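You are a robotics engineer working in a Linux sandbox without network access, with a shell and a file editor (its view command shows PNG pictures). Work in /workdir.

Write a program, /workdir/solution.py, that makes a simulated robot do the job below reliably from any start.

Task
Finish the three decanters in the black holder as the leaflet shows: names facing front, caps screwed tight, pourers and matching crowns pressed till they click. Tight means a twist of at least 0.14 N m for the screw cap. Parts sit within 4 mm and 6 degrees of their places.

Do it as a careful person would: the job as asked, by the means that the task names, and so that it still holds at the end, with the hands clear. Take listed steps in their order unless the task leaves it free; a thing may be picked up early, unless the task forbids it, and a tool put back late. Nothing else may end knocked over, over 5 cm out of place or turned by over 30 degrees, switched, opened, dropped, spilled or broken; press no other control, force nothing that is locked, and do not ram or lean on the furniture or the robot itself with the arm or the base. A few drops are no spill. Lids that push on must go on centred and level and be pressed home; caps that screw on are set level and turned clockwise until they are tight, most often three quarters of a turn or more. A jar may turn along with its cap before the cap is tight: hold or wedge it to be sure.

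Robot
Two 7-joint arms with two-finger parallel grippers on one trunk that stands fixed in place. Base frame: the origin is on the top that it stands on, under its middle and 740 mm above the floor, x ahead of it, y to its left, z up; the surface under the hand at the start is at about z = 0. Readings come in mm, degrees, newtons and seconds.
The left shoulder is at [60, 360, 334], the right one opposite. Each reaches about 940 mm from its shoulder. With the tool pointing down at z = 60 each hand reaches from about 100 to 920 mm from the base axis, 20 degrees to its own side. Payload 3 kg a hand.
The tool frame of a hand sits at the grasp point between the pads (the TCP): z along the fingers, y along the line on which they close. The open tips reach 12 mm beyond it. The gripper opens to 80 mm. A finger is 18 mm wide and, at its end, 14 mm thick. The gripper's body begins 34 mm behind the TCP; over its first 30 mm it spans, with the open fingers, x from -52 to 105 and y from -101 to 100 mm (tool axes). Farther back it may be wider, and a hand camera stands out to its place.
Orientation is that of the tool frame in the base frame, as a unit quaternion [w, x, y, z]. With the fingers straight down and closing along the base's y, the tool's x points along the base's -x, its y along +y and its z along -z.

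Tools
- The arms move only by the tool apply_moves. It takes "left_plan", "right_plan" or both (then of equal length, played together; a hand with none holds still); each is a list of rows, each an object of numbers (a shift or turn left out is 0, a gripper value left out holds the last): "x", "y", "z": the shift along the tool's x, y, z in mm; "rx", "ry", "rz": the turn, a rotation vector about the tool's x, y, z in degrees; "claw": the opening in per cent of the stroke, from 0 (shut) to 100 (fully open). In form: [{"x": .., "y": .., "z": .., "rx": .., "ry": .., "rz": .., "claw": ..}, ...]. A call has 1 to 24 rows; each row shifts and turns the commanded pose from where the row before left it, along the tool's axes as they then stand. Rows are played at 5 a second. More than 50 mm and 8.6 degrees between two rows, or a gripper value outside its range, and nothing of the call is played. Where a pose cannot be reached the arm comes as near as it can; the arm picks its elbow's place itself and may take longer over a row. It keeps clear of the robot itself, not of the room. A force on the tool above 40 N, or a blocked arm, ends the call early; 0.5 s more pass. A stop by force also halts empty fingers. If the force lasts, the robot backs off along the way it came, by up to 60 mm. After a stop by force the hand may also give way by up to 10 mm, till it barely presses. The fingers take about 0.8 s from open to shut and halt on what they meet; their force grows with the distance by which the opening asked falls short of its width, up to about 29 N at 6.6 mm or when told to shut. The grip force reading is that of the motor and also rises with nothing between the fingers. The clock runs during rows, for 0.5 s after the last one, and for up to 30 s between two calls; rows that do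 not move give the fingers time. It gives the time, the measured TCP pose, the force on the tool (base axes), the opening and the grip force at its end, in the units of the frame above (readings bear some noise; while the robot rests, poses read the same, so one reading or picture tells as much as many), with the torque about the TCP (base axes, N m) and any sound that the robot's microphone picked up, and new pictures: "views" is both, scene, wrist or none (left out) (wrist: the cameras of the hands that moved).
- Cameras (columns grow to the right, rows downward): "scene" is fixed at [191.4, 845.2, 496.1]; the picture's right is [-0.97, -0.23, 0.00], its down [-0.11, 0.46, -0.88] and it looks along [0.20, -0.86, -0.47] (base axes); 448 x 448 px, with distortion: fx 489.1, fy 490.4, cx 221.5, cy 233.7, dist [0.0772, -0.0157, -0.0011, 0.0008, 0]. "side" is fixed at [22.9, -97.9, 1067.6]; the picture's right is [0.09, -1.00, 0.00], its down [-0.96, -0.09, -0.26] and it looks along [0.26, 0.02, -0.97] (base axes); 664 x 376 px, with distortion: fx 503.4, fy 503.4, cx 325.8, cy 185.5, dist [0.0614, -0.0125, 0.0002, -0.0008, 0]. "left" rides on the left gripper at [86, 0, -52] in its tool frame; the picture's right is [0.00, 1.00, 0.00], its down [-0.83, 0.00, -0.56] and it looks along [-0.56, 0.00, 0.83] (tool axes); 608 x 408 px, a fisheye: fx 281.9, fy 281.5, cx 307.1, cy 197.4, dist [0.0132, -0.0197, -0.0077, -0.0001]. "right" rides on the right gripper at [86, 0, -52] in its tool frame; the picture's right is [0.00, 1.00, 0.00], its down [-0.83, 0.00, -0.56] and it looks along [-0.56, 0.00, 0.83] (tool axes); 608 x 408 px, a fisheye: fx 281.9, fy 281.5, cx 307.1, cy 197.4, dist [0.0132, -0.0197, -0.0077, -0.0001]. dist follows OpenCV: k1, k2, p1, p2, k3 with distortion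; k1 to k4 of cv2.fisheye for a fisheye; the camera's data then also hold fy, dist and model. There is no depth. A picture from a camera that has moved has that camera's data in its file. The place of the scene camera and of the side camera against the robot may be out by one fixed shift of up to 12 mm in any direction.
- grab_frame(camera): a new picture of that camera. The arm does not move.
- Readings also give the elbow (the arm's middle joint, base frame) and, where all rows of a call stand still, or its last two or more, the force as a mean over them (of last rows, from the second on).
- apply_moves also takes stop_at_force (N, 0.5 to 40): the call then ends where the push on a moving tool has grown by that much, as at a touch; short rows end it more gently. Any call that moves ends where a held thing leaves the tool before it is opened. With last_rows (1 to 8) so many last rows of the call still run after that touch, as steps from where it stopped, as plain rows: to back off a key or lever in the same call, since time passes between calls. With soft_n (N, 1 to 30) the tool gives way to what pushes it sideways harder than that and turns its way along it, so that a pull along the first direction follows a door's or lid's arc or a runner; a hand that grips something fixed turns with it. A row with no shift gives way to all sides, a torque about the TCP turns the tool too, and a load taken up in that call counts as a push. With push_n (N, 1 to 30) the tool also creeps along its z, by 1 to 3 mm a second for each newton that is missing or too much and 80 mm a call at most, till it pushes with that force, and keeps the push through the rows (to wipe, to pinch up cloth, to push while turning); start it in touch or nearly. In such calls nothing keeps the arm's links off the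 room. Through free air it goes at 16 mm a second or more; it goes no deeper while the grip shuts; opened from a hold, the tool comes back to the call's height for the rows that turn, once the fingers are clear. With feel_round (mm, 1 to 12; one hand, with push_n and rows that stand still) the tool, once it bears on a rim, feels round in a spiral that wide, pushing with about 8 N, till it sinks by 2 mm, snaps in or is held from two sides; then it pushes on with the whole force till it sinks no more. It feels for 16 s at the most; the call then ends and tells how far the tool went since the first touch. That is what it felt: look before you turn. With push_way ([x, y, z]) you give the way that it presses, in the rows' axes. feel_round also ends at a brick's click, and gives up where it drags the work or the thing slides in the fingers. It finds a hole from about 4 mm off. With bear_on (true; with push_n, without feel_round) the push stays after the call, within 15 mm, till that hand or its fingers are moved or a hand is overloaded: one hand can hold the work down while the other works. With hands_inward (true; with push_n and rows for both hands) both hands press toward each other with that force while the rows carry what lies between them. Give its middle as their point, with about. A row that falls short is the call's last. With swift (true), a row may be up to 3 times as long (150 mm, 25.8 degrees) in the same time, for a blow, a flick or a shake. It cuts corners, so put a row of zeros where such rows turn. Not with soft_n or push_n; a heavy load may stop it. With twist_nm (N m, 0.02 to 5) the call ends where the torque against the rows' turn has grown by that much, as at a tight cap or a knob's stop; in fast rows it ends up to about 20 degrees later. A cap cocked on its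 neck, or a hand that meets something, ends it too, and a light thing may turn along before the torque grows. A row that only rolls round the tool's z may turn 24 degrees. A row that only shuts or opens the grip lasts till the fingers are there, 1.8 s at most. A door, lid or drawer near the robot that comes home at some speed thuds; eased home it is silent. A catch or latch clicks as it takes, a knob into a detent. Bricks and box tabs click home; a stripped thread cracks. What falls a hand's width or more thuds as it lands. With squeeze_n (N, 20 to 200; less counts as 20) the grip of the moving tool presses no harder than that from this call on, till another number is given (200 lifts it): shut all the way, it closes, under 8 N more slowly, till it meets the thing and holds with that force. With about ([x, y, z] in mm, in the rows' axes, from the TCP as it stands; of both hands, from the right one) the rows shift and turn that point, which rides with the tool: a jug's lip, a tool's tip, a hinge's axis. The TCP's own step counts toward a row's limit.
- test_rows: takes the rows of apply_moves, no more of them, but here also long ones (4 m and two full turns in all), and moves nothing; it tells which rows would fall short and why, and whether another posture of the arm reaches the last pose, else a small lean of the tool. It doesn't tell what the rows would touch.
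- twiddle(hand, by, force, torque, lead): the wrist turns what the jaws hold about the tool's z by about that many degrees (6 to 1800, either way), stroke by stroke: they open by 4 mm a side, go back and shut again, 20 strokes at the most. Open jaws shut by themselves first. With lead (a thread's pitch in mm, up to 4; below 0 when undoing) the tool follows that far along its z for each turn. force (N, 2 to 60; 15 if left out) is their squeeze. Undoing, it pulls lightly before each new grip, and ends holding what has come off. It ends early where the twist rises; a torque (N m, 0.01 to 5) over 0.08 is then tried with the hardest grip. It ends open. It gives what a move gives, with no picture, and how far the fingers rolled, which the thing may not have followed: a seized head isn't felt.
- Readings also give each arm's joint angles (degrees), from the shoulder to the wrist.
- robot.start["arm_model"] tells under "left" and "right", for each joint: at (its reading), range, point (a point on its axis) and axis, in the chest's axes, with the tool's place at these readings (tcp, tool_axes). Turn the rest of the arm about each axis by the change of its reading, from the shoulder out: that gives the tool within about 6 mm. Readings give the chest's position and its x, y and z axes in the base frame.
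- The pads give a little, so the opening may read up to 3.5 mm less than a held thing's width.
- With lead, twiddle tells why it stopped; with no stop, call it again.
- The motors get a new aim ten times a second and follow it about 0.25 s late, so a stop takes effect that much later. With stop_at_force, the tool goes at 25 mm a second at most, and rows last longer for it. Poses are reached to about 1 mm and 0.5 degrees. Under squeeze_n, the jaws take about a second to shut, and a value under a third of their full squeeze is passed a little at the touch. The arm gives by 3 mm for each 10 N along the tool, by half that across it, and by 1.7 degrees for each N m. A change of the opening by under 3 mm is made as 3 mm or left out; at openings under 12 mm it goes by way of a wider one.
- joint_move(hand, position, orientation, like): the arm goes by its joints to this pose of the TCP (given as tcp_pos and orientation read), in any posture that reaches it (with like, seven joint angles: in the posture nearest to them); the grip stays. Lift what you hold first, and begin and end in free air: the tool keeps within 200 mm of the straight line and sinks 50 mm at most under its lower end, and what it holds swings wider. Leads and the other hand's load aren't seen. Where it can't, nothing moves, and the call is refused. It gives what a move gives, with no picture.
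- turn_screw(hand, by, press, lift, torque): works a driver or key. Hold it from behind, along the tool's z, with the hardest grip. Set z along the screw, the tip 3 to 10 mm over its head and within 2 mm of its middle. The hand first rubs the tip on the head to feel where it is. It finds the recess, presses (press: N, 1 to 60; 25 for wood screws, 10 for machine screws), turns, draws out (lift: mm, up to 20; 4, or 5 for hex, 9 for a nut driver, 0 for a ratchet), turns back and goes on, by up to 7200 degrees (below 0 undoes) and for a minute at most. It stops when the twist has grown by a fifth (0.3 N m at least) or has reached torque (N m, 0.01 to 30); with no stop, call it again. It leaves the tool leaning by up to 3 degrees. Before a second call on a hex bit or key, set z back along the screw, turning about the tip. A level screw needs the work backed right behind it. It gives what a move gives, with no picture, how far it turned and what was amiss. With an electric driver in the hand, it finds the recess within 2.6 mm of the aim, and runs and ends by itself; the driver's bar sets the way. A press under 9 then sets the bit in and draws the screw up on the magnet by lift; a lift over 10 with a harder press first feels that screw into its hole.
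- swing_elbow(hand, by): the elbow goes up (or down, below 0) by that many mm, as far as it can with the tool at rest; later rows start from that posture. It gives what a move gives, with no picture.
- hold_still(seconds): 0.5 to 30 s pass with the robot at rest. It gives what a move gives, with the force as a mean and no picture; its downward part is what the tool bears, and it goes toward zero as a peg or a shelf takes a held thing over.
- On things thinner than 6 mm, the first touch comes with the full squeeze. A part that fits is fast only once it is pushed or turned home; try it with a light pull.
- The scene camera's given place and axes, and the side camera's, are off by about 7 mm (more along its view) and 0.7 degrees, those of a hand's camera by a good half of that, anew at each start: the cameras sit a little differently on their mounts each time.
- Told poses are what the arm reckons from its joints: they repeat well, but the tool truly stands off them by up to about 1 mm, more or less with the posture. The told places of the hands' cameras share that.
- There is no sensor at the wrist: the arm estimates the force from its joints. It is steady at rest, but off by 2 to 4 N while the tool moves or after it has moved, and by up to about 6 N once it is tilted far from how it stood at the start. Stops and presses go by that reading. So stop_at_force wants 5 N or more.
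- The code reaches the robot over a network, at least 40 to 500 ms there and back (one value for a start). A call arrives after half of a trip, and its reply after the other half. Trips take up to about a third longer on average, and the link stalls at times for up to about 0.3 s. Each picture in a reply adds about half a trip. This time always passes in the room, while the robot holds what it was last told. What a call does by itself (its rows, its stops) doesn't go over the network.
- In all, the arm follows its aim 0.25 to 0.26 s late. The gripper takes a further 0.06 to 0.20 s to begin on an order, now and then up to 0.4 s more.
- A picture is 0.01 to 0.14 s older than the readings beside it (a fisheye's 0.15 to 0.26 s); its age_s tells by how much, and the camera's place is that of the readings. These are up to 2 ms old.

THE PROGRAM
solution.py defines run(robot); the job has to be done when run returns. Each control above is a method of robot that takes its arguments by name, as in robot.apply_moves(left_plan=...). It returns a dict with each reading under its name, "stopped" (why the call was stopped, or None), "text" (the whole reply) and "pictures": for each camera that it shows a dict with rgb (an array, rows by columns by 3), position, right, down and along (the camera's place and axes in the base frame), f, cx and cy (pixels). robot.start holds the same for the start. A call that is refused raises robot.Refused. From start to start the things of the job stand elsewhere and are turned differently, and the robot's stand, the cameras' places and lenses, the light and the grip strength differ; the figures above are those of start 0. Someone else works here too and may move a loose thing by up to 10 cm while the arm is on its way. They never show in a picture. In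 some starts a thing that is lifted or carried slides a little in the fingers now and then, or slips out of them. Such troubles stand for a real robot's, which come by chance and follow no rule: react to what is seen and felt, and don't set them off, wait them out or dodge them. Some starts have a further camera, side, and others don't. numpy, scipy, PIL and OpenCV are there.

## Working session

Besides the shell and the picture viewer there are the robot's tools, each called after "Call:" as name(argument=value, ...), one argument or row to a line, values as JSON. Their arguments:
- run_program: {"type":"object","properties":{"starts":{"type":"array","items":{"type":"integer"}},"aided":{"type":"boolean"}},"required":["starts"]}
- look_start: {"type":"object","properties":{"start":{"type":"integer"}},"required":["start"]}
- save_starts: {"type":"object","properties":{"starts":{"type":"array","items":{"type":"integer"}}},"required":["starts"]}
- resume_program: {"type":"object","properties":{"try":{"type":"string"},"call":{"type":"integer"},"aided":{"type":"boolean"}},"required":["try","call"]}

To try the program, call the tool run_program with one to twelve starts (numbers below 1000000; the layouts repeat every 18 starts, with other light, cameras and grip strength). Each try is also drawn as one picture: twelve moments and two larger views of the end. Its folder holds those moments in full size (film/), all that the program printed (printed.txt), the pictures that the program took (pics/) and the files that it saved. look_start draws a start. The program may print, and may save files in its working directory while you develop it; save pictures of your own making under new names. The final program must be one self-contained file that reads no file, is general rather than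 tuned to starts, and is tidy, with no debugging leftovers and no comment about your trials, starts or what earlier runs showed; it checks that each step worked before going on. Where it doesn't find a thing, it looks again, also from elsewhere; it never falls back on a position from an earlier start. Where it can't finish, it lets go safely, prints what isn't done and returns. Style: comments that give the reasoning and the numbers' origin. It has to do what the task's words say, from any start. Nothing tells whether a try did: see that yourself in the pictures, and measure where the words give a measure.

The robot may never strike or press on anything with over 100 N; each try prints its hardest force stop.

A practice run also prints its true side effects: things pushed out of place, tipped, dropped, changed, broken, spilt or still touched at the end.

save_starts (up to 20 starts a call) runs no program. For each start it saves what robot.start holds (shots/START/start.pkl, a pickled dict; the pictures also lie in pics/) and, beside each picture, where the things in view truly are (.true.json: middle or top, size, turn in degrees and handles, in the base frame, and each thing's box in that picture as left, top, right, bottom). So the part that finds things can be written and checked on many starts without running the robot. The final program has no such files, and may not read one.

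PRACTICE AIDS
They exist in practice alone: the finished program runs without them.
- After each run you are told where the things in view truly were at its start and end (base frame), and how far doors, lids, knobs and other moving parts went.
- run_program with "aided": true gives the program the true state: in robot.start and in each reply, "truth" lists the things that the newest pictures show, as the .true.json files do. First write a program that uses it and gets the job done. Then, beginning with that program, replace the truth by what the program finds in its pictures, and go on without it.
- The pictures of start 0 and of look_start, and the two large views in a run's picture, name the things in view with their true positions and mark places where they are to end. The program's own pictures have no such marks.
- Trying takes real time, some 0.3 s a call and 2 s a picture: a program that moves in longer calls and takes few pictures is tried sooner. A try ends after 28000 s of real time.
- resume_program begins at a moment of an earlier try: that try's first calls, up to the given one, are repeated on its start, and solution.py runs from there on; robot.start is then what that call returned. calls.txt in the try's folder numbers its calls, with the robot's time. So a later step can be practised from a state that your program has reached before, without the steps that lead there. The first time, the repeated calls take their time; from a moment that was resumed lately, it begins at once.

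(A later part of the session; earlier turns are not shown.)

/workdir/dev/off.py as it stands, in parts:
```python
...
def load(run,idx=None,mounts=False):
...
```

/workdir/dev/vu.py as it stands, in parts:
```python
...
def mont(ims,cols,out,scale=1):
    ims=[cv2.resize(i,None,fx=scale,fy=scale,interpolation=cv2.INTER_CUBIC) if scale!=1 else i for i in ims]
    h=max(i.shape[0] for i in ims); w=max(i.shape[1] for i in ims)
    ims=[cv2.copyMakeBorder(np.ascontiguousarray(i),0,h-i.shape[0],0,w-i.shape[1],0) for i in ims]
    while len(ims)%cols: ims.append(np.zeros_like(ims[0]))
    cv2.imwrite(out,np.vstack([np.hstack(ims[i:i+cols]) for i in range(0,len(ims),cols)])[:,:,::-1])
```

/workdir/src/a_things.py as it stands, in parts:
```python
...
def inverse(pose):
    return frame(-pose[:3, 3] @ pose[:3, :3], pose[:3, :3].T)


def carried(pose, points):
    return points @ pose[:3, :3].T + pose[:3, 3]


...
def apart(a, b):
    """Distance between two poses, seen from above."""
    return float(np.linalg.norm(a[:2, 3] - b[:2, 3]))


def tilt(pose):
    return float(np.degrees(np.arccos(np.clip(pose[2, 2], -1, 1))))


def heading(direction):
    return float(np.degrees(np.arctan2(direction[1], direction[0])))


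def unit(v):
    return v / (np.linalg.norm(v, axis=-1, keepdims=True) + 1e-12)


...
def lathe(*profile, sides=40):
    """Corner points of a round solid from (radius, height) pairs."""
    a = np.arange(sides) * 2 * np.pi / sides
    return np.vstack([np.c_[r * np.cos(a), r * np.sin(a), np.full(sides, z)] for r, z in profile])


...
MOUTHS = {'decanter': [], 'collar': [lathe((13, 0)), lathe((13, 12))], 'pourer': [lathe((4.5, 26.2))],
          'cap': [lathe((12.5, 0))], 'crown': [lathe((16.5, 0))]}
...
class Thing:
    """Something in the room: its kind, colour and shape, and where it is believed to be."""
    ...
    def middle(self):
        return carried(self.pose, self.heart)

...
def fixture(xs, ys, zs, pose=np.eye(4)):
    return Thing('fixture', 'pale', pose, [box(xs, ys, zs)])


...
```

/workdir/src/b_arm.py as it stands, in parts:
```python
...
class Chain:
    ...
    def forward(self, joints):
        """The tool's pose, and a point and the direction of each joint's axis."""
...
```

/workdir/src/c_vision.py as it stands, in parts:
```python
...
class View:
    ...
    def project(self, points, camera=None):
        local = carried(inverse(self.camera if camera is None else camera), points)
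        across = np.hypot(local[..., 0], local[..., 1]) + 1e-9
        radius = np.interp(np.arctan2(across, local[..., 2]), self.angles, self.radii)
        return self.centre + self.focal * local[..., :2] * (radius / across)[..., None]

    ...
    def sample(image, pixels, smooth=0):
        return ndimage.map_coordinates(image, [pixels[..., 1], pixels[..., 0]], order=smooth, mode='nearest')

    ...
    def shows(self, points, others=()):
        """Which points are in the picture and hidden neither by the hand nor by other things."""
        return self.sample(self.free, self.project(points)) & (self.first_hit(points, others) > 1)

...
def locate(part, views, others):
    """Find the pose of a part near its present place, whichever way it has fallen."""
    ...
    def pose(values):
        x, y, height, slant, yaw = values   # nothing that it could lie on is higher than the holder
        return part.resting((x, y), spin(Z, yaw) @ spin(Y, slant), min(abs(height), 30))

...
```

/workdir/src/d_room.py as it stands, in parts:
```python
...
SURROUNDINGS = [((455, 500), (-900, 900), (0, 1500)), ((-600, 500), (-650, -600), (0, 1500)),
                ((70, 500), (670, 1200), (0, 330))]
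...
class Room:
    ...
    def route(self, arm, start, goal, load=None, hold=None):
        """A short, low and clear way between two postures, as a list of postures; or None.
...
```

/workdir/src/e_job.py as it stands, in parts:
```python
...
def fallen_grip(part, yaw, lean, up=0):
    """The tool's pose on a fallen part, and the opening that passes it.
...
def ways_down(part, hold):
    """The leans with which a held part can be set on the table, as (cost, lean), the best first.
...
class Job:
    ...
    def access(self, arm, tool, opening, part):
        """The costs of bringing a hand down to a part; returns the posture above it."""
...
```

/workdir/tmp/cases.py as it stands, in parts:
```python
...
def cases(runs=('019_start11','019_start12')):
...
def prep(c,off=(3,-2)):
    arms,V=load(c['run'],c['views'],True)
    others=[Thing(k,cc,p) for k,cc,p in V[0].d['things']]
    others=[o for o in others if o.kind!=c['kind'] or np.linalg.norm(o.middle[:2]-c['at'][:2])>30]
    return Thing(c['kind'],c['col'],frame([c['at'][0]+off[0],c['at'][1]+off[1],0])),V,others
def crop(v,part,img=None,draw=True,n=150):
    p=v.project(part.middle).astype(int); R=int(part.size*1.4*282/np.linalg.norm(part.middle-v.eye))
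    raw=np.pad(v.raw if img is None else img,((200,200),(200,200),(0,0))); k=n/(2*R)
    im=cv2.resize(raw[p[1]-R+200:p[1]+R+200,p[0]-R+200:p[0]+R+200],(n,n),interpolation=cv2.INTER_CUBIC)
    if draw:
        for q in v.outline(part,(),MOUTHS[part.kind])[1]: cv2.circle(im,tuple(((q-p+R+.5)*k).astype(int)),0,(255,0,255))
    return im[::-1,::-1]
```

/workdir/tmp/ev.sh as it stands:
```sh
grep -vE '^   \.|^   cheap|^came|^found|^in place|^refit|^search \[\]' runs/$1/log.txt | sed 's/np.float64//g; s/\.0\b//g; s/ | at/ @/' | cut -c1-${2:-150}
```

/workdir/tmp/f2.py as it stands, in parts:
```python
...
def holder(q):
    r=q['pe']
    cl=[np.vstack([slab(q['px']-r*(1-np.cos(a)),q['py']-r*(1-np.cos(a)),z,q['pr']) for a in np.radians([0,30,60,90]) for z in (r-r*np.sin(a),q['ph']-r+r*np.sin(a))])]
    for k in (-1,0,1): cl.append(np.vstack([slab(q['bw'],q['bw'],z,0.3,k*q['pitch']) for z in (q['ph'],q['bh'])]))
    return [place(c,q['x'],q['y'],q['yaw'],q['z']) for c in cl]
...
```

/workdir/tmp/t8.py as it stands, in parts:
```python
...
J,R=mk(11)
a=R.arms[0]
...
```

```bash
cd /workdir; cat > tmp/ev2.sh <<'E'
sh tmp/ev.sh $1 400 | grep -v "^search\|^touched" | sed -E 's/like (0\.[0-9]{2})[0-9]*/like \1/; s/ opening [0-9]+//; s/\.[0-9]([],])/\1/g; s/, /,/g; s/examined/ex/; s/ views: / v /; s/put down/put/' | cut -c1-${2:-130}
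E
sh tmp/ev2.sh 020_start11 | head -90
```

```text
pick pourer left yaw -25 lean -15 tilt 0 @ [244,-316,15] true [245,-315,15] yaw -90 tilt 0
DROP pourer from [ 294. -314.   92.]
ex pourer in 4 v tilt 86 az 132 like 0.90 @ [396,-199,11] true [396,-201,12] yaw -139 tilt 90
pick pourer right yaw 42 lean -20 tilt 86 @ [396,-199,11] true [396,-201,12] yaw -139 tilt 90
put pourer at [ 470. -489.   17.] yaw -90 lean -3 tilt 87
ex pourer in 4 v tilt 93 az 2 like 0.97 @ [471,-471,11] true [471,-471,12] yaw 92 tilt 90
pick pourer right yaw -178 lean 28 tilt 93 @ [471,-471,11] true [471,-471,12] yaw 92 tilt 90
put pourer at [ 478. -491.   20.] yaw -0 lean -51 tilt 14
ex pourer in 4 v tilt 0 az 0 like 0.95 @ [472,-490,13] true [473,-490,13] yaw -159 tilt 0
pick pourer right yaw -40 lean -0 tilt 0 @ [472,-490,13] true [473,-490,13] yaw -159 tilt 0
RECOVERED @ [472,-489,60] true [473,-490,60] yaw -159 tilt 0
put pourer at [ 470. -491.   28.] yaw 60 lean 0 tilt 0
ex pourer in 4 v tilt 0 az 0 like 0.96 @ [470,-490,13] true [471,-490,13] yaw -62 tilt 0
pick cap left yaw 135 lean -5 tilt 0 @ [333,-316,17] true [334,-315,18] yaw -121 tilt 0
DROP cap from [ 336. -318.   97.]
ex cap in 4 v tilt 90 az -47 like 0.98 @ [342,-322,16] true [342,-323,17] yaw -135 tilt 90
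pick cap left yaw -137 lean -8 tilt 90 @ [342,-322,16] true [342,-323,17] yaw -135 tilt 90
put cap at [424. 410.  29.] yaw -30 lean -3 tilt 90
ex cap in 4 v tilt 90 az 59 like 0.98 @ [427,406,16] true [428,406,17] yaw -30 tilt 90
pick cap left yaw -121 lean 28 tilt 90 @ [427,406,16] true [428,406,17] yaw -30 tilt 90
put cap at [337. 411.  24.] yaw 30 lean -54 tilt 8
ex cap in 4 v tilt 0 az 0 like 0.96 @ [338,410,17] true [338,411,18] yaw 141 tilt 0
pick cap right yaw -110 lean -15 tilt 0 @ [338,410,17] true [338,411,18] yaw 141 tilt 0
RECOVERED @ [339,411,64] true [338,411,64] yaw 142 tilt 1
put cap at [335. 365.  30.] yaw -120 lean -12 tilt 3
ex cap in 4 v tilt 0 az 0 like 0.99 @ [334,361,17] true [334,363,18] yaw 132 tilt 0
pick green decanter right yaw 30 lean -15 tilt 0 @ [323,203,68] yaw -15.8 true [323,204,68] yaw -105 tilt 0
DROP green decanter from [349. 219. 154.]
ex green decanter in 4 v tilt 87 az -150 like 0.47 @ [297,188,29] yaw -113 true [296,188,33] yaw -61 tilt 90
struck out green decanter 0.47 @ [297,188,29] yaw -113 true [296,188,33] yaw -61 tilt 90
ex green decanter in 4 v tilt 87 az -150 like 0.47 @ [297,189,29] yaw -113.1 true [296,188,33] yaw -61 tilt 90
struck out green decanter 0.48 @ [297,189,29] yaw -113.1 true [296,188,33] yaw -61 tilt 90
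ex green decanter in 4 v tilt 88 az -151 like 0.50 @ [296,188,28] yaw -113.2 true [296,188,33] yaw -61 tilt 90
pick green decanter right yaw 29 lean -48 tilt 88 @ [296,188,28] yaw -113.2 true [296,188,33] yaw -61 tilt 90
struck out green decanter 0.10 @ [296,188,28] yaw -113.2 true [296,188,33] yaw -61 tilt 90
SETBACK something has been moved near the green decanter
ex green decanter in 4 v tilt 87 az -151 like 0.51 @ [296,188,29] yaw -113.9 true [296,188,33] yaw -61 tilt 90
pick green decanter right yaw 29 lean -48 tilt 87 @ [296,188,29] yaw -113.9 true [296,188,33] yaw -61 tilt 90
struck out green decanter 0.27 @ [296,188,29] yaw -113.9 true [296,188,33] yaw -61 tilt 90
SETBACK something has been moved near the green decanter
ex green decanter in 4 v tilt 87 az -151 like 0.46 @ [297,188,29] yaw -113.7 true [296,188,33] yaw -61 tilt 90
struck out green decanter 0.47 @ [297,188,29] yaw -113.7 true [296,188,33] yaw -61 tilt 90
ex green decanter in 4 v tilt 86 az -151 like 0.51 @ [297,189,30] yaw -114.5 true [296,188,33] yaw -61 tilt 90
pick green decanter right yaw 29 lean -48 tilt 86 @ [297,189,30] yaw -114.5 true [296,188,33] yaw -61 tilt 90
struck out green decanter 0.22 @ [297,189,30] yaw -114.5 true [296,188,33] yaw -61 tilt 90
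SETBACK something has been moved near the green decanter
ex green decanter in 4 v tilt 87 az -152 like 0.50 @ [296,188,29] yaw -114.2 true [296,188,33] yaw -61 tilt 90
pick green decanter right yaw 28 lean -48 tilt 87 @ [296,188,29] yaw -114.2 true [296,188,33] yaw -61 tilt 90
struck out green decanter 0.31 @ [296,188,29] yaw -114.2 true [296,188,33] yaw -61 tilt 90
SETBACK something has been moved near the green decanter
FAILED
ex green decanter in 4 v tilt 87 az -151 like 0.46 @ [296,188,29] yaw -114.2 true [296,188,33] yaw -61 tilt 90
struck out green decanter 0.47 @ [296,188,29] yaw -114.2 true [296,188,33] yaw -61 tilt 90
ex green decanter in 4 v tilt 86 az -150 like 0.53 @ [297,189,30] yaw -113.5 true [296,188,33] yaw -61 tilt 90
pick pourer left yaw 25 lean -15 tilt 0 @ [244,-371,15] true [245,-370,15] yaw -90 tilt 0
DROP pourer from [ 298. -368.  102.]
ex pourer in 4 v tilt 69 az -120 like 0.92 @ [344,-296,11] true [344,-296,11] yaw -68 tilt 68
pick pourer right yaw 60 lean 4 tilt 69 @ [344,-296,11] true [344,-296,11] yaw -68 tilt 68
SETBACK joint_move was refused: it found no way there; nothing moved
pick pourer right yaw 60 lean 8 tilt 69 @ [344,-296,11] true [344,-296,11] yaw -68 tilt 68
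put pourer at [ 520. -449.   22.] yaw -30 lean -51 tilt 10
SETBACK joint_move was refused: it found no way there; nothing moved
put pourer at [ 520. -449.   22.] yaw -30 lean -51 tilt 10
SETBACK joint_move was refused: it found no way there; nothing moved
put pourer at [ 520. -449.   22.] yaw -30 lean -51 tilt 10
ex pourer in 4 v tilt 0 az 0 like 0.86 @ [516,-446,13] true [517,-446,13] yaw 174 tilt 0
pick pourer right yaw 100 lean -0 tilt 0 @ [516,-446,13] true [517,-446,13] yaw 174 tilt 0
RECOVERED @ [516,-446,59] true [517,-446,60] yaw 175 tilt 0
put pourer at [425. -86.  27.] yaw -0 lean -0 tilt 0
ex pourer in 4 v tilt 0 az 0 like 0.84 @ [425,-85,13] true [426,-85,13] yaw 75 tilt 0
pick cap right yaw -135 lean -5 tilt 0 @ [334,361,17] true [334,363,18] yaw 132 tilt 0
DROP cap from [334. 362.  94.]
ex cap in 4 v tilt 90 az -135 like 1 @ [220,252,16] true [220,253,17] yaw 134 tilt 90
pick blue decanter right yaw 150 lean -0 tilt 0 @ [195,175,68] yaw 32.4 true [195,176,68] yaw -59 tilt 0
struck out green decanter 0.33 @ [297,189,30] yaw -113.5 true [296,188,33] yaw -61 tilt 90
SETBACK something has been moved near the blue decanter
ex green decanter in 4 v tilt 87 az -152 like 0.49 @ [296,189,29] yaw -114.4 true [296,188,33] yaw -61 tilt 90
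struck out green decanter 0.49 @ [296,189,29] yaw -114.4 true [296,188,33] yaw -61 tilt 90
ex green decanter in 4 v tilt 86 az -151 like 0.44 @ [297,188,30] yaw -114.5 true [296,188,33] yaw -61 tilt 90
struck out green decanter 0.44 @ [297,188,30] yaw -114.5 true [296,188,33] yaw -61 tilt 90
ex green decanter in 4 v tilt 87 az -151 like 0.46 @ [297,188,29] yaw -114.1 true [296,188,33] yaw -61 tilt 90
struck out green decanter 0.46 @ [297,188,29] yaw -114.1 true [296,188,33] yaw -61 tilt 90
ex green decanter in 4 v tilt 87 az -152 like 0.47 @ [296,188,29] yaw -114 true [296,188,33] yaw -61 tilt 90
struck out green decanter 0.47 @ [296,188,29] yaw -114 true [296,188,33] yaw -61 tilt 90
ex green decanter in 4 v tilt 87 az -150 like 0.50 @ [296,189,29] yaw -113.3 true [296,188,33] yaw -61 tilt 90
pick blue decanter right yaw 150 lean -0 tilt 0 @ [195,175,68] yaw 32.4 true [195,176,68] yaw -59 tilt 0
struck out green decanter 0.35 @ [296,189,29] yaw -113.3 true [296,188,33] yaw -61 tilt 90
SETBACK something has been moved near the blue decanter
ex green decanter in 4 v tilt 87 az -151 like 0.45 @ [296,188,29] yaw -113.3 true [296,188,33] yaw -61 tilt 90
struck out green decanter 0.46 @ [296,188,29] yaw -113.3 true [296,188,33] yaw -61 tilt 90
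```

```bash
cd /workdir; cat > tmp/t5.py <<'E'
exec(open('tmp/cases.py').read())
import itertools
ims=[]
for s in (11,26,28,31):
    C=[c for c in cases((f'020_start{s}',)) if c['kind']=='decanter' and c['tilt']>20]
    c=C[0]; print(s,len(C),c)
    part,V,others=prep(c,(0,0)); locate(part,V,others)
    for v in (V*2)[:4]: ims.append(crop(v,part,n=260))
mont(ims,4,'tmp/a.png',1.1)
E
python3 tmp/t5.py; sh tmp/ev2.sh 020_start26 | sed -n '/pick green dec/,/FAILED/p' | head -14;  sh tmp/ev2.sh 020_start28 | sed -n '/pick green dec/,/FAILED/p' | head -14
```

```text
11 39 {'run': '020_start11', 'kind': 'decanter', 'col': 'green', 'views': [65, 66, 67, 68], 'got': 87, 'at': array([296., 188.,  33.]), 'yaw': -61.0, 'tilt': 90}
26 7 {'run': '020_start26', 'kind': 'decanter', 'col': 'green', 'views': [70, 71, 72, 73], 'got': 90, 'at': array([404., 258.,  26.]), 'yaw': -139.0, 'tilt': 90}
28 11 {'run': '020_start28', 'kind': 'decanter', 'col': 'green', 'views': [156, 157, 158, 159], 'got': 87, 'at': array([330., 240.,  33.]), 'yaw': -25.0, 'tilt': 90}
31 5 {'run': '020_start31', 'kind': 'decanter', 'col': 'green', 'views': [76, 77, 78, 79], 'got': 86, 'at': array([319., 168.,  33.]), 'yaw': -80.0, 'tilt': 90}
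pick green decanter left yaw -15 lean -5 tilt 0 @ [400,191,68] yaw 132.5 true [401,191,68] yaw -138 tilt 0
DROP green decanter from [429. 183. 153.]
ex green decanter in 4 v tilt 90 az 131 like 0.78 @ [404,257,25] yaw 98.3 true [404,258,26] yaw -139 tilt 90
pick green decanter right yaw 131 lean 32 tilt 90 @ [404,257,25] yaw 98.3 true [404,258,26] yaw -139 tilt 90
SETBACK the hand met something on its way to the green decanter
ex green decanter in 4 v tilt 90 az 130 like 0.77 @ [405,257,25] yaw 97.8 true [404,258,26] yaw -139 tilt 90
pick green decanter right yaw 130 lean 32 tilt 90 @ [405,257,25] yaw 97.8 true [404,258,26] yaw -139 tilt 90
SETBACK the hand met something on its way to the green decanter
ex green decanter in 4 v tilt 90 az 130 like 0.78 @ [405,257,25] yaw 97.4 true [405,258,26] yaw -140 tilt 90
pick green decanter right yaw 130 lean 32 tilt 90 @ [405,257,25] yaw 97.4 true [405,258,26] yaw -140 tilt 90
SETBACK the hand met something on its way to the green decanter
ex green decanter in 4 v tilt 90 az 130 like 0.78 @ [406,257,25] yaw 97.5 true [405,257,26] yaw -140 tilt 90
pick green decanter right yaw 130 lean 32 tilt 90 @ [406,257,25] yaw 97.5 true [405,257,26] yaw -140 tilt 90
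SETBACK the hand met something on its way to the green decanter
pick green decanter right yaw 65 lean -15 tilt 0 @ [341,274,68] yaw 21.2 true [342,274,68] yaw -69 tilt 0
SETBACK the green decanter has slipped out of the fingers @ [342,274,114] yaw 20.8 true [343,273,68] yaw -70 tilt 0
ex green decanter in 4 v tilt 0 az 0 like 0.75 @ [343,273,68] yaw -160.1 true [343,273,68] yaw -70 tilt 0
pick green decanter right yaw 65 lean -15 tilt 0 @ [343,273,68] yaw -160.1 true [343,273,68] yaw -70 tilt 0
DROP green decanter from [356. 301. 154.]
ex green decanter in 4 v tilt 87 az -114 like 0.61 @ [330,242,29] yaw -88.3 true [330,240,33] yaw -25 tilt 90
pick green decanter right yaw -114 lean -24 tilt 87 @ [330,242,29] yaw -88.3 true [330,240,33] yaw -25 tilt 90
struck out blue decanter 0.49 @ [135,227,68] yaw 43 true [135,228,68] yaw -47 tilt 0
struck out green decanter 0.11 @ [330,242,29] yaw -88.3 true [330,240,33] yaw -25 tilt 90
SETBACK something has been moved near the green decanter
ex blue decanter in 2 v tilt 0 az 0 like 0.83 @ [135,228,68] yaw -136.9 true [135,228,68] yaw -47 tilt 0
ex green decanter in 4 v tilt 87 az -114 like 0.59 @ [329,242,29] yaw -88.4 true [330,240,33] yaw -25 tilt 90
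pick green decanter right yaw -114 lean -24 tilt 87 @ [329,242,29] yaw -88.4 true [330,240,33] yaw -25 tilt 90
struck out green decanter 0.30 @ [329,242,29] yaw -88.4 true [330,240,33] yaw -25 tilt 90
```

View /workdir/tmp/a.png

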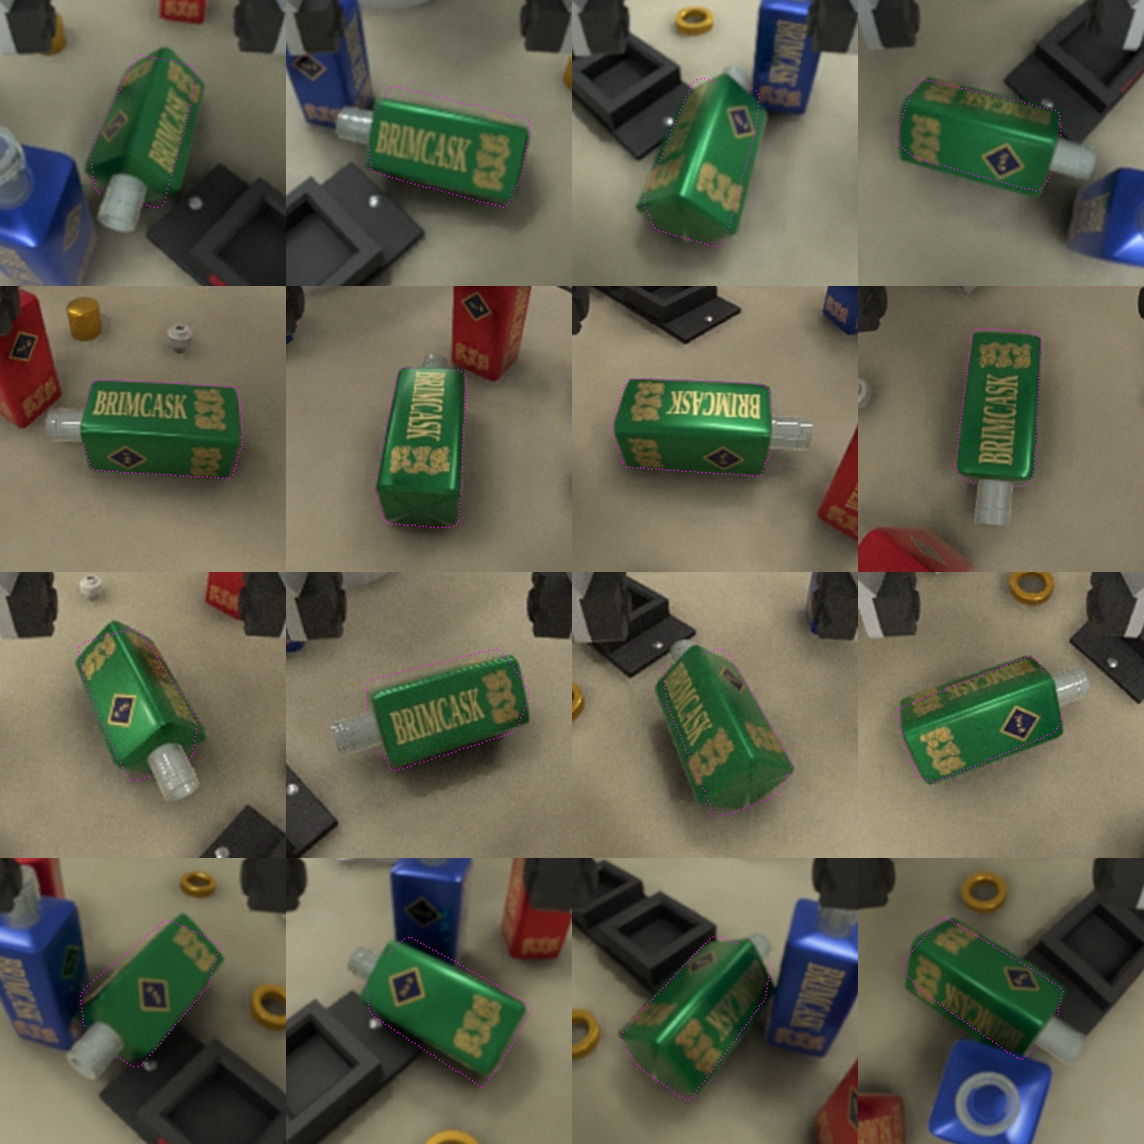

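```bash
cd /workdir; sh tmp/ev2.sh 020_start12 118 | grep -v "pourer\|decanter" | head -78
```

```text
RECOVERED @ [301,-316,59] true [301,-316,60] yaw -91 tilt 0
pick cap left yaw 140 lean -5 tilt 0 @ [391,-329,17] true [391,-329,18] yaw -81 tilt 0
SETBACK something has been moved near the cap
pick cap left yaw 140 lean -5 tilt 0 @ [391,-329,17] true [391,-329,18] yaw -81 tilt 0
SETBACK something has been moved near the cap
pick cap left yaw 140 lean -5 tilt 0 @ [391,-329,17] true [391,-329,18] yaw -81 tilt 0
SETBACK something has been moved near the cap
RECOVERED @ [460,396,116] yaw -119.9 true [462,396,116] yaw 150 tilt 0
RECOVERED @ [337,229,59] true [338,229,60] yaw -60 tilt 0
pick cap left yaw 140 lean -5 tilt 0 @ [391,-329,17] true [391,-329,18] yaw -81 tilt 0
DROP cap from [ 389. -328.   81.]
ex cap in 4 v tilt 90 az -15 like 1 @ [260,-262,16] true [261,-263,17] yaw 76 tilt 90
pick cap left yaw -105 lean -0 tilt 90 @ [260,-262,16] true [261,-263,17] yaw 76 tilt 90
put cap at [ 199. -220.   29.] yaw -90 lean 3 tilt 91
ex cap in 4 v tilt 90 az -179 like 1 @ [198,-220,16] true [198,-221,16] yaw 90 tilt 89
pick cap left yaw -89 lean 8 tilt 90 @ [198,-220,16] true [198,-221,16] yaw 90 tilt 89
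put cap at [ 200. -218.   29.] yaw 90 lean -3 tilt 90
ex cap in 4 v tilt 91 az 180 like 0.92 @ [200,-229,16] true [200,-229,17] yaw -91 tilt 90
pick cap left yaw -90 lean 12 tilt 91 @ [200,-229,16] true [200,-229,17] yaw -91 tilt 90
put cap at [ 200. -216.   29.] yaw 90 lean -3 tilt 91
ex cap in 4 v tilt 90 az 180 like 1 @ [199,-241,16] true [198,-242,17] yaw 90 tilt 90
pick cap left yaw -90 lean 16 tilt 90 @ [199,-241,16] true [198,-242,17] yaw 90 tilt 90
put cap at [ 200. -217.   29.] yaw 90 lean -3 tilt 90
ex cap in 4 v tilt 90 az -180 like 0.93 @ [201,-216,16] true [201,-217,17] yaw -90 tilt 90
pick cap left yaw -90 lean 4 tilt 90 @ [201,-216,16] true [201,-217,17] yaw -90 tilt 90
put cap at [ 200. -219.   29.] yaw 90 lean -3 tilt 90
ex cap in 4 v tilt 90 az -179 like 1 @ [198,-220,16] true [198,-221,17] yaw 90 tilt 90
pick cap left yaw -89 lean 8 tilt 90 @ [198,-220,16] true [198,-221,17] yaw 90 tilt 90
put cap at [ 200. -218.   29.] yaw 90 lean -3 tilt 90
ex cap in 4 v tilt 92 az 180 like 0.92 @ [201,-216,17] true [201,-217,17] yaw -90 tilt 90
SETBACK the cap does not stand up
pick cap left yaw -90 lean 4 tilt 92 @ [201,-216,17] true [201,-217,17] yaw -90 tilt 90
put cap at [ 200. -219.   30.] yaw 90 lean -3 tilt 92
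ex cap in 4 v tilt 90 az 179 like 1 @ [198,-228,16] true [198,-229,17] yaw 90 tilt 90
pick cap left yaw -91 lean 12 tilt 90 @ [198,-228,16] true [198,-229,17] yaw 90 tilt 90
put cap at [ 200. -217.   28.] yaw 90 lean -3 tilt 90
ex cap in 4 v tilt 90 az 180 like 0.91 @ [201,-238,16] true [201,-238,17] yaw -90 tilt 90
pick cap left yaw -90 lean 16 tilt 90 @ [201,-238,16] true [201,-238,17] yaw -90 tilt 90
put cap at [ 200. -216.   29.] yaw 90 lean -3 tilt 90
ex cap in 4 v tilt 90 az 180 like 1 @ [198,-222,16] true [198,-223,17] yaw 90 tilt 90
pick cap left yaw -90 lean 8 tilt 90 @ [198,-222,16] true [198,-223,17] yaw 90 tilt 90
put cap at [ 199. -217.   29.] yaw 90 lean -3 tilt 90
ex cap in 4 v tilt 91 az 180 like 0.91 @ [201,-231,16] true [201,-231,17] yaw -90 tilt 90
pick cap left yaw -90 lean 12 tilt 91 @ [201,-231,16] true [201,-231,17] yaw -90 tilt 90
put cap at [ 200. -218.   29.] yaw 90 lean -3 tilt 91
ex cap in 4 v tilt 91 az 179 like 1 @ [199,-223,16] true [199,-223,17] yaw 90 tilt 90
pick cap left yaw -91 lean 8 tilt 91 @ [199,-223,16] true [199,-223,17] yaw 90 tilt 90
put cap at [ 200. -218.   29.] yaw 90 lean -3 tilt 91
ex cap in 4 v tilt 91 az 179 like 0.91 @ [201,-234,17] true [201,-234,17] yaw -90 tilt 90
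SETBACK the cap does not stand up
pick cap left yaw -91 lean 12 tilt 91 @ [201,-234,17] true [201,-234,17] yaw -90 tilt 90
put cap at [ 200. -217.   29.] yaw 90 lean -3 tilt 91
ex cap in 4 v tilt 91 az 177 like 1 @ [198,-203,16] true [199,-204,17] yaw -90 tilt 90
pick cap left yaw -93 lean -0 tilt 91 @ [198,-203,16] true [199,-204,17] yaw -90 tilt 90
put cap at [ 200. -220.   29.] yaw 90 lean -3 tilt 91
ex cap in 4 v tilt 92 az 179 like 0.92 @ [201,-224,17] true [200,-225,17] yaw 89 tilt 90
pick cap left yaw -91 lean 8 tilt 92 @ [201,-224,17] true [200,-225,17] yaw 89 tilt 90
put cap at [ 200. -218.   30.] yaw 90 lean -3 tilt 92
ex cap in 4 v tilt 90 az 179 like 1 @ [198,-222,16] true [198,-222,17] yaw -90 tilt 90
pick cap left yaw -91 lean 8 tilt 90 @ [198,-222,16] true [198,-222,17] yaw -90 tilt 90
put cap at [ 200. -218.   28.] yaw 90 lean -3 tilt 90
ex cap in 4 v tilt 90 az 179 like 0.91 @ [201,-240,16] true [201,-240,17] yaw 90 tilt 90
pick cap left yaw -91 lean 16 tilt 90 @ [201,-240,16] true [201,-240,17] yaw 90 tilt 90
put cap at [ 200. -217.   29.] yaw 90 lean -3 tilt 90
ex cap in 4 v tilt 90 az 180 like 1 @ [198,-210,16] true [199,-210,17] yaw -90 tilt 90
pick cap left yaw -90 lean 4 tilt 90 @ [198,-210,16] true [199,-210,17] yaw -90 tilt 90
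put cap at [ 200. -219.   29.] yaw 90 lean -3 tilt 90
ex cap in 4 v tilt 92 az -180 like 0.91 @ [201,-231,17] true [201,-232,17] yaw -90 tilt 90
SETBACK the cap does not stand up
pick cap left yaw -90 lean 12 tilt 92 @ [201,-231,17] true [201,-232,17] yaw -90 tilt 90
put cap at [ 200. -217.   30.] yaw 90 lean -3 tilt 92
ex cap in 4 v tilt 90 az -179 like 1 @ [199,-222,16] true [199,-223,17] yaw 90 tilt 90
pick cap left yaw -89 lean 8 tilt 90 @ [199,-222,16] true [199,-223,17] yaw 90 tilt 90
put cap at [ 200. -219.   29.] yaw 90 lean -3 tilt 90
ex cap in 4 v tilt 91 az 180 like 0.93 @ [200,-240,16] true [200,-240,17] yaw -91 tilt 90
pick cap left yaw -90 lean 16 tilt 91 @ [200,-240,16] true [200,-240,17] yaw -91 tilt 90
put cap at [ 200. -217.   28.] yaw 90 lean -3 tilt 90
SETBACK joint_move was refused: it found no way there; nothing moved
```

```bash
cd /workdir; cat > tmp/st.py <<'E'
# rebuild a Job from a saved view
exec(open('tmp/cases.py').read())
def dbg(*a): pass
class Rob: Refused=Exception
def state(run,n):
    d=pickle.load(open(f'runs/{run}/v{n:03d}.pkl','rb')); s=int(run.split('start')[1])%18
    r=Rob(); r.start=pickle.load(open(f'shots/{s}/start.pkl','rb')); J=Job(r); R=J.room; R.unknown=[]
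    for k,c,p in d['things']:
        t=Thing(k,c,p)
        if k in ('holder','rack','leaflet'): setattr(R,k,t)
        else: R.loose.append(t)
    R.walls=[fixture(*s,R.holder.pose) for s in SURROUNDINGS]
    for a in R.arms:
        a.joints=d['joints'] if a.side==d['side'] else a.rest; a.width=60; a.pose=a.chain.forward(a.joints)[0]
    return J,R
def viewno(run,pat,k=0):
    n=0
    for l in open(f'runs/{run}/log.txt'):
        m=re.match(r'   \. view (\d+)',l)
        if m: n=int(m[1])
        if re.match(pat,l):
            if k==0: return n
            k-=1
def near(R,kind,xy): return min((t for t in R.loose if t.kind==kind),key=lambda t:np.linalg.norm(t.middle[:2]-xy))
E
cat > tmp/t9.py <<'E'
exec(open('tmp/st.py').read())
run='020_start12'; n=viewno(run,'pick cap left yaw -89'); J,R=state(run,n+1); part=near(R,'cap',(198,-220))
print(part.middle,heading(part.pose[:3,2]))
for arm in R.arms:
  for yaw,lean in ((-179,-44),(-179,-36),(-179,-28),(1,44),(1,36),(1,28),(1,20)):
    tool,op=fallen_grip(part,yaw,lean); g=J.access(arm,tool,op,part); cs=[min(ways_down(part,inverse(tool)@part.pose),default=(np.inf,))[0]]
    try:
        while cs[-1]<np.inf: cs.append(next(g))
    except StopIteration as e: cs.append(bool(R.route(arm,arm.joints,e.value)))
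    print(arm.side,yaw,lean,np.round(cs,1))
print([(str(t),t.middle[:2].round().tolist()) for t in R.loose if apart(t.pose,part.pose)<200])
E
python3 tmp/t9.py; for s in 26 28 31; do echo == $s; sh tmp/ev2.sh 020_start$s 118 | grep -B4 -m1 "does not stand"; done
```

```text
[ 197.97043478 -220.80147472   16.66777937] -178.9349721349373
left -179 -44 [4.3 inf]
left -179 -36 [15.5  inf]
left -179 -28 [15.3  inf]
left 1 44 [0.8 inf]
left 1 36 [1.2 inf]
left 1 28 [2.1 inf]
left 1 20 [5.1 inf]
right -179 -44 [4.3 inf]
right -179 -36 [15.5  inf]
right -179 -28 [15.3  inf]
right 1 44 [0.8 inf]
right 1 36 [1.2 inf]
right 1 28 [2.1 inf]
right 1 20 [5.1 inf]
[('pourer', [246.0, -371.0]), ('green crown', [388.0, -228.0]), ('cap', [333.0, -335.0]), ('collar', [180.0, -144.0]), ('cap', [198.0, -221.0])]
== 26
ex cap in 4 v tilt 0 az 0 like 1 @ [514,410,17] true [515,410,18] yaw -33 tilt 0
pick cap left yaw -95 lean -0 tilt 0 @ [514,410,17] true [515,410,18] yaw -33 tilt 0
put cap at [515. 410.  28.] yaw 90 lean 0 tilt 0
ex cap in 4 v tilt 0 az 0 like 1 @ [514,410,17] true [515,410,18] yaw 152 tilt 0
SETBACK the pourer does not stand up
== 28
ex cap in 4 v tilt 180 az 58 like 0.98 @ [310,-263,17]
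pick cap left yaw -122 lean 16 tilt 180 @ [310,-263,17]
put cap at [ 311. -262.   19.] yaw -122 lean 16 tilt 180
ex cap in 4 v tilt 180 az 11 like 0.98 @ [310,-263,17] true [311,-263,18] yaw -68 tilt 180
SETBACK the cap does not stand up
== 31
ex green crown in 4 v tilt 0 az 0 like 0.91 @ [427,-130,23] true [427,-131,24] yaw -74 tilt 0
pick green crown left yaw -5 lean 5 tilt 0 @ [427,-130,23] true [427,-131,24] yaw -74 tilt 0
put green crown at [ 425. -129.   35.] yaw -0 lean 6 tilt 1
ex green crown in 4 v tilt 0 az 0 like 0.92 @ [428,-129,23] true [428,-130,24] yaw -70 tilt 0
SETBACK the cap does not stand up
```

```bash
cd /workdir; for s in 11 12 26 27 28 31; do echo == $s; sh tmp/ev2.sh 020_start$s 118 | grep "^struck" | cut -c1-90 | awk '!seen[$3 $4 int($5*5)]++' | head -7; done; echo; grep -h -B2 "SETBACK joint_move was ref" runs/020_*/log.txt | grep -v "^SETB\|^--" | cut -c1-110 | head -24
```

```text
== 11
struck out green decanter 0.47 @ [297,188,29] yaw -113 true [296,188,33] yaw -61 tilt 90
struck out green decanter 0.10 @ [296,188,28] yaw -113.2 true [296,188,33] yaw -61 tilt 90
struck out green decanter 0.27 @ [296,188,29] yaw -113.9 true [296,188,33] yaw -61 tilt 90
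== 12
struck out pourer 0.42 @ [424,-130,13] true [425,-131,13] yaw 134 tilt 0
struck out pourer 0.45 @ [425,-130,13] true [425,-131,13] yaw 134 tilt 0
struck out red decanter 0.45 @ [370,303,68] yaw 132.9 true [364,304,68] yaw 33 tilt 0
== 26
struck out green decanter 0.42 @ [405,256,25] yaw 97.5 true [405,257,26] yaw -140 tilt 90
== 27
struck out pourer 0.45 @ [334,508,13] true [334,509,13] yaw -74 tilt 0
struck out blue decanter 0.45 @ [225,334,68] yaw 87.2 true [226,334,68] yaw 176 tilt 0
== 28
struck out cap 0.10 @ [256,-246,17] true [308,-267,18] yaw -67 tilt 180
struck out blue decanter 0.49 @ [135,227,68] yaw 43 true [135,228,68] yaw -47 tilt 0
struck out green decanter 0.11 @ [330,242,29] yaw -88.3 true [330,240,33] yaw -25 tilt 90
struck out green decanter 0.30 @ [329,242,29] yaw -88.4 true [330,240,33] yaw -25 tilt 90
struck out green decanter 0.44 @ [329,242,29] yaw -87.6 true [330,240,33] yaw -25 tilt 90
== 31
struck out pourer 0.40 @ [471,420,15] true [517,338,11] yaw -137 tilt 68
struck out blue decanter 0.18 @ [287,210,68] yaw 51.9 true [273,220,68] yaw -62 tilt 0
struck out green decanter 0.33 @ [319,169,30] yaw -125.6 true [319,168,33] yaw -80 tilt 90
struck out green decanter 0.45 @ [319,168,30] yaw -126.1 true [319,168,33] yaw -80 tilt 90
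struck out pourer 0.35 @ [470,410,13] true [471,411,13] yaw -107 tilt 0
struck out pourer 0.26 @ [470,410,13] true [471,411,13] yaw -107 tilt 0
struck out pourer 0.32 @ [470,410,13] true [471,411,13] yaw -107 tilt 0

   . #662 1389 r joint   at [552.2, -459.1, 538.6] j [27, -31, -30, 124, -22, 57, -2] F [-0.4, -1.2, 2.6] T [0
   . #663 1391 r joint   at [529.3, -405.1, 261.8] j [51, -24, -58, 148, -41, 36, -5] F [-0.8, -0.9, 2.1] T [0
put down pourer at [ 520. -449.   22.] yaw -30 lean -51 tilt 10
   . #677 1417 r joint   at [343.0, -299.4, 102.6] j [-62, 26, 83, 155, 125, -25, -170] F [-0.5, 0.8, -0.5] T 
   cheapest 6.60
put down pourer at [ 520. -449.   22.] yaw -30 lean -51 tilt 10
   . #1352 2626 l joint   at [244.7, -233.6, 129.6] j [62, 25, 10, 123, 3, 18, -22] F [-1.3, -0.6, -1.7] T [0.
   . #1353 2629 l joint   at [220.1, -227.2, 110.3] j [62, 27, 12, 121, -5, 24, -103] F [-1.2, -1.7, -0.3] T [
   . #1408 2915 l joint   at [349.7, 423.1, 129.1] j [-141, 38, 91, 171, 24, 30, 56] F [-1.6, -0.3, -0.5] T [-
   . #1409 2917 l joint   at [338.7, 429.7, 107.9] j [-141, 52, 74, 171, -18, 27, 80] F [-2.1, 0.4, -0.3] T [-
```

```bash
cd /workdir; grep -c RECOVERED runs/020_*/log.txt | tr '\n' ' '; grep -c FAILED runs/020_*/log.txt | tr '\n' ' '; cat > tmp/t5.py <<'E'
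exec(open('tmp/cases.py').read())
ims=[]
C=[c for c in cases(('020_start12',)) if c['kind']=='cap']
D=[c for c in cases(('020_start28',)) if c['kind']=='cap']
for c in (C[1],C[2],D[0],D[1]):
    part,V,others=prep(c,(0,0)); locate(part,V,others); print(c['at'],c['tilt'],c['yaw'],round(tilt(part.pose)),round(heading(part.pose[:3,2])))
    for v in (V*2)[:4]: ims.append(crop(v,part,n=170,draw=False))
mont(ims,8,'tmp/a.png',1.1)
E
python3 tmp/t5.py
```

```text
runs/020_start11/log.txt:4 runs/020_start12/log.txt:3 runs/020_start26/log.txt:4 runs/020_start27/log.txt:6 runs/020_start28/log.txt:2 runs/020_start31/log.txt:3 runs/020_start11/log.txt:2 runs/020_start12/log.txt:2 runs/020_start26/log.txt:2 runs/020_start27/log.txt:0 runs/020_start28/log.txt:3 runs/020_start31/log.txt:2 [ 198. -221.   16.] 89 90.0 90 -180
[ 200. -229.   17.] 90 -91.0 91 179
[ 257. -246.   18.] 180 -68.0 180 -103
[ 308. -267.   18.] 180 -67.0 180 35
```

View /workdir/tmp/a.png

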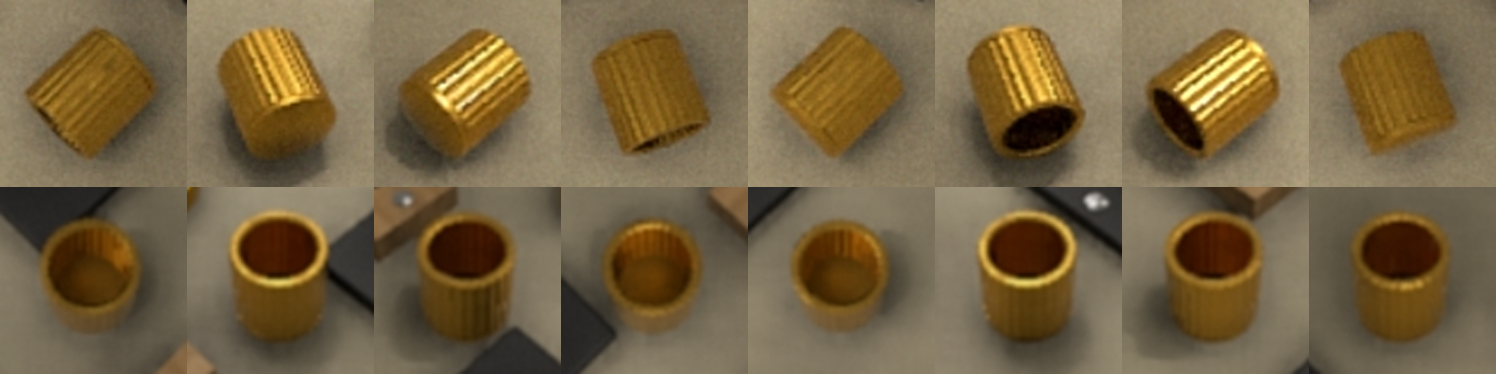

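```bash
cd /workdir; cat > tmp/t10.py <<'E'
exec(open('tmp/cases.py').read())
C=[c for c in cases(['019_start11','019_start12']+[f'020_start{s}' for s in (11,12,26,27,28,31)]) if c['kind'] in('cap','crown')]
print(len(C)); last=None
for c in C:
    key=(c['run'],c['kind'],round(c['tilt']/45),*(c['at'][:2]//60),round(c['yaw']/60) if 45<c['tilt']<135 else 0)
    last=last or set()
    if key in last: continue
    last.add(key)
    part,V,others=prep(c,(0,0)); locate(part,V,others)
    r=MOUTHS[part.kind][0][0,0]; top=2*part.heart[2]-(2 if part.kind=='crown' else 0); out=[[],[]]
    for v in V:
        for k,(z,s) in enumerate(((0,-1),(top,1))):
            ring,disc=(carried(part.pose,lathe(*p,sides=24)) for p in (((r+2,z),),((0.35*r,z),(0.7*r,z))))
            facing=s*unit(v.eye-ring.mean(0))@part.pose[:3,2]
            if facing>0.2 and v.shows(ring,others).all():
                L=np.median(v.raw,axis=2); a,b=(np.median(v.sample(L,v.project(p),1)) for p in (ring,disc))
                out[k].append(f'{b/a:.2f}/{facing:.1f}')
    print(c['run'][-2:],part,c['tilt'],round(tilt(part.pose)),'foot',*out[0],'| top',*out[1])
E
python3 tmp/t10.py
```

```text
115
11 red crown 90 90 foot | top 0.63/0.3 0.60/0.3
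11 red crown 0 1 foot | top 0.78/1.0 0.86/1.0 0.70/0.8 0.60/0.8
11 red crown 0 1 foot | top 0.79/1.0 0.82/1.0 0.62/0.8 0.66/0.8
12 cap 90 90 foot 0.10/0.5 | top 1.01/0.5
12 cap 90 90 foot 1.03/0.5 | top 0.18/0.5
12 cap 90 90 foot 0.13/0.5 | top 0.97/0.5
12 cap 91 90 foot 0.84/0.4 | top
12 red crown 90 90 foot 0.04/0.5 | top 0.62/0.5
12 red crown 90 90 foot 0.12/0.4 0.19/0.3 | top 0.65/0.4 0.63/0.4
12 red crown 0 0 foot | top 0.77/0.8 2.06/0.8 0.74/0.8 0.66/0.8
12 red crown 0 0 foot | top 0.71/0.8 1.85/0.8 0.79/0.8 0.68/0.8
12 green crown 180 179 foot 0.07/0.7 0.06/0.7 0.07/0.8 0.15/0.8 | top
12 green crown 90 90 foot 0.18/0.3 0.25/0.3 | top 0.62/0.4 0.90/0.4
12 green crown 0 0 foot | top 0.90/0.9 1.70/0.8 1.04/1.0 0.92/1.0
11 cap 90 90 foot 0.17/0.5 | top 0.92/0.6
11 cap 90 90 foot 0.24/0.5 | top 0.95/0.5
11 cap 0 4 foot | top 0.94/0.8 0.96/0.8 0.97/1.0 0.95/1.0
11 cap 90 90 foot 0.93/0.5 | top
12 cap 90 90 foot | top 0.96/0.4 0.86/0.2
12 cap 89 90 foot 1.03/0.5 0.93/0.4 | top
12 cap 90 91 foot 0.06/0.5 0.13/0.4 | top
12 cap 90 90 foot 1.00/0.5 0.95/0.4 | top
12 cap 90 92 foot 0.07/0.5 0.07/0.4 | top
26 cap 180 180 foot 0.50/1.0 0.17/0.8 0.24/0.8 0.27/0.8 | top
26 cap 89 90 foot 0.89/0.6 | top 0.24/0.5
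26 cap 89 90 foot 0.14/0.5 | top 0.99/0.5
26 cap 89 90 foot 0.29/0.5 | top 0.93/0.5
26 cap 0 0 foot | top 0.97/0.8 1.24/0.8 1.20/0.8 0.95/0.8
26 cap 0 0 foot | top 0.96/0.8 1.24/0.8 1.07/0.8 0.93/0.8
26 cap 90 91 foot | top 0.96/0.4 0.96/0.3
27 cap 90 92 foot 0.14/0.5 | top 0.93/0.4
27 cap 0 0 foot | top 1.00/0.8 1.31/0.8 1.01/0.8 0.98/0.8
27 cap 0 0 foot | top 0.90/0.8 1.26/0.8 0.95/1.0 0.98/0.8
27 cap 180 180 foot 0.29/0.8 0.15/0.8 0.41/1.0 0.26/0.8 | top
27 cap 90 90 foot 0.24/0.4 0.39/0.3 | top 0.94/0.4 0.90/0.4
28 cap 180 180 foot 0.68/1.0 0.17/0.8 0.22/0.8 0.69/1.0 | top
28 cap 180 180 foot 0.58/1.0 0.17/0.8 0.26/0.8 0.24/0.8 | top
28 cap 90 91 foot 0.10/0.5 | top 0.94/0.2
31 cap 90 90 foot 0.46/0.3 | top 1.02/0.2
31 cap 90 90 foot | top 0.98/0.5
31 cap 0 0 foot | top 0.95/1.0 1.06/1.0 0.88/0.8 1.01/0.8
31 cap 90 90 foot | top 0.95/0.4
31 green crown 0 0 foot | top 0.78/0.7 1.49/0.8 0.82/0.8 0.67/0.8
```

```bash
cd /workdir; sh tmp/ev2.sh 020_start26 118 | grep -B16 -m1 "does not stand" | head -6;  sh tmp/ev2.sh 020_start31 118 | grep -B22 -m1 "does not stand" | head -9; sh tmp/ev2.sh 020_start28 118 | grep -A9 -m1 "DROP cap"; sh tmp/ev2.sh 020_start27 118 | grep -B3 -A3 "met some"; sh tmp/ev2.sh 020_start12 118 | grep -A5 "DROP collar"
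```

```text
ex red decanter in 3 v tilt 0 az 0 like 0.93 @ [290,412,68] yaw -144.4 true [291,412,68] yaw -55 tilt 0
pick cap left yaw 5 lean -0 tilt 0 @ [468,409,17] true [468,409,18] yaw 153 tilt 0
put cap at [515. 410.  28.] yaw -90 lean 0 tilt 0
ex cap in 4 v tilt 0 az 0 like 1 @ [514,408,17] true [515,409,18] yaw 57 tilt 0
pick cap left yaw 35 lean -0 tilt 0 @ [514,408,17] true [515,409,18] yaw 57 tilt 0
put cap at [515. 410.  28.] yaw -90 lean -0 tilt 0
ex pourer in 4 v tilt 0 az 0 like 0.87 @ [470,410,13] true [471,411,13] yaw -107 tilt 0
pick cap left yaw 135 lean -10 tilt 0 @ [355,-381,17] true [356,-382,18] yaw -116 tilt 0
DROP cap from [ 355. -381.   84.]
ex cap in 4 v tilt 90 az -93 like 1 @ [476,-239,16] true [477,-241,16] yaw 176 tilt 90
pick green crown left yaw -5 lean 5 tilt 0 @ [424,-137,23] true [425,-138,24] yaw -99 tilt 0
put green crown at [ 424. -129.   36.] yaw -0 lean 6 tilt 1
ex green crown in 4 v tilt 0 az 0 like 0.91 @ [427,-128,23] true [427,-129,24] yaw -94 tilt 0
pick green crown left yaw -5 lean 5 tilt 0 @ [427,-128,23] true [427,-129,24] yaw -94 tilt 0
put green crown at [ 425. -129.   35.] yaw 0 lean 6 tilt 1
DROP cap from [ 313. -275.   99.]
ex cap in 4 v tilt 180 az 60 like 0.97 @ [256,-246,17] true [257,-246,18] yaw -68 tilt 180
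pick cap left yaw -90 lean 12 tilt 180 @ [256,-246,17] true [257,-246,18] yaw -68 tilt 180
struck out cap 0.10 @ [256,-246,17] true [308,-267,18] yaw -67 tilt 180
SETBACK something has been moved near the cap
ex cap in 4 v tilt 180 az 67 like 0.97 @ [307,-266,17] true [308,-267,18] yaw -67 tilt 180
pick cap left yaw -128 lean 28 tilt 180 @ [307,-266,17] true [308,-267,18] yaw -67 tilt 180
put cap at [ 309. -265.   19.] yaw -128 lean 28 tilt 180
ex cap in 4 v tilt 180 az 39 like 0.97 @ [308,-266,17]
pick cap left yaw -126 lean 16 tilt 180 @ [308,-266,17]
put cap at [ 515. -121.   28.] yaw 90 lean -0 tilt 0
ex cap in 4 v tilt 0 az 0 like 1 @ [514,-119,17] true [516,-119,18] yaw -31 tilt 0
pick collar right yaw 20 lean -20 tilt 0 @ [54,150,6] true [54,151,6] yaw 153 tilt 0
SETBACK the hand met something on its way to the collar
struck out blue decanter 0.45 @ [225,334,68] yaw 87.2 true [226,334,68] yaw 176 tilt 0
ex collar in 0 v tilt 0 az 0 like None @ [53,150,6] true [54,151,6] yaw 153 tilt 0
ex blue decanter in 2 v tilt 0 az 0 like 0.69 @ [225,333,68] yaw 86.1 true [226,334,68] yaw 176 tilt 0
DROP collar from [361.  21.  94.]
ex collar in 4 v tilt 48 az -32 like 0.94 @ [345,16,19] true [345,17,20] yaw -21 tilt 48
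pick collar right yaw 10 lean 25 tilt 0 @ [490,3,6] true [491,4,6] yaw -167 tilt 0
put collar at [425. 140.  18.] yaw 0 lean 21 tilt 4
ex collar in 4 v tilt 0 az 0 like 1 @ [426,138,6] true [426,140,6] yaw -177 tilt 0
pick collar right yaw -25 lean -0 tilt 0 @ [426,138,6] true [426,140,6] yaw -177 tilt 0
```

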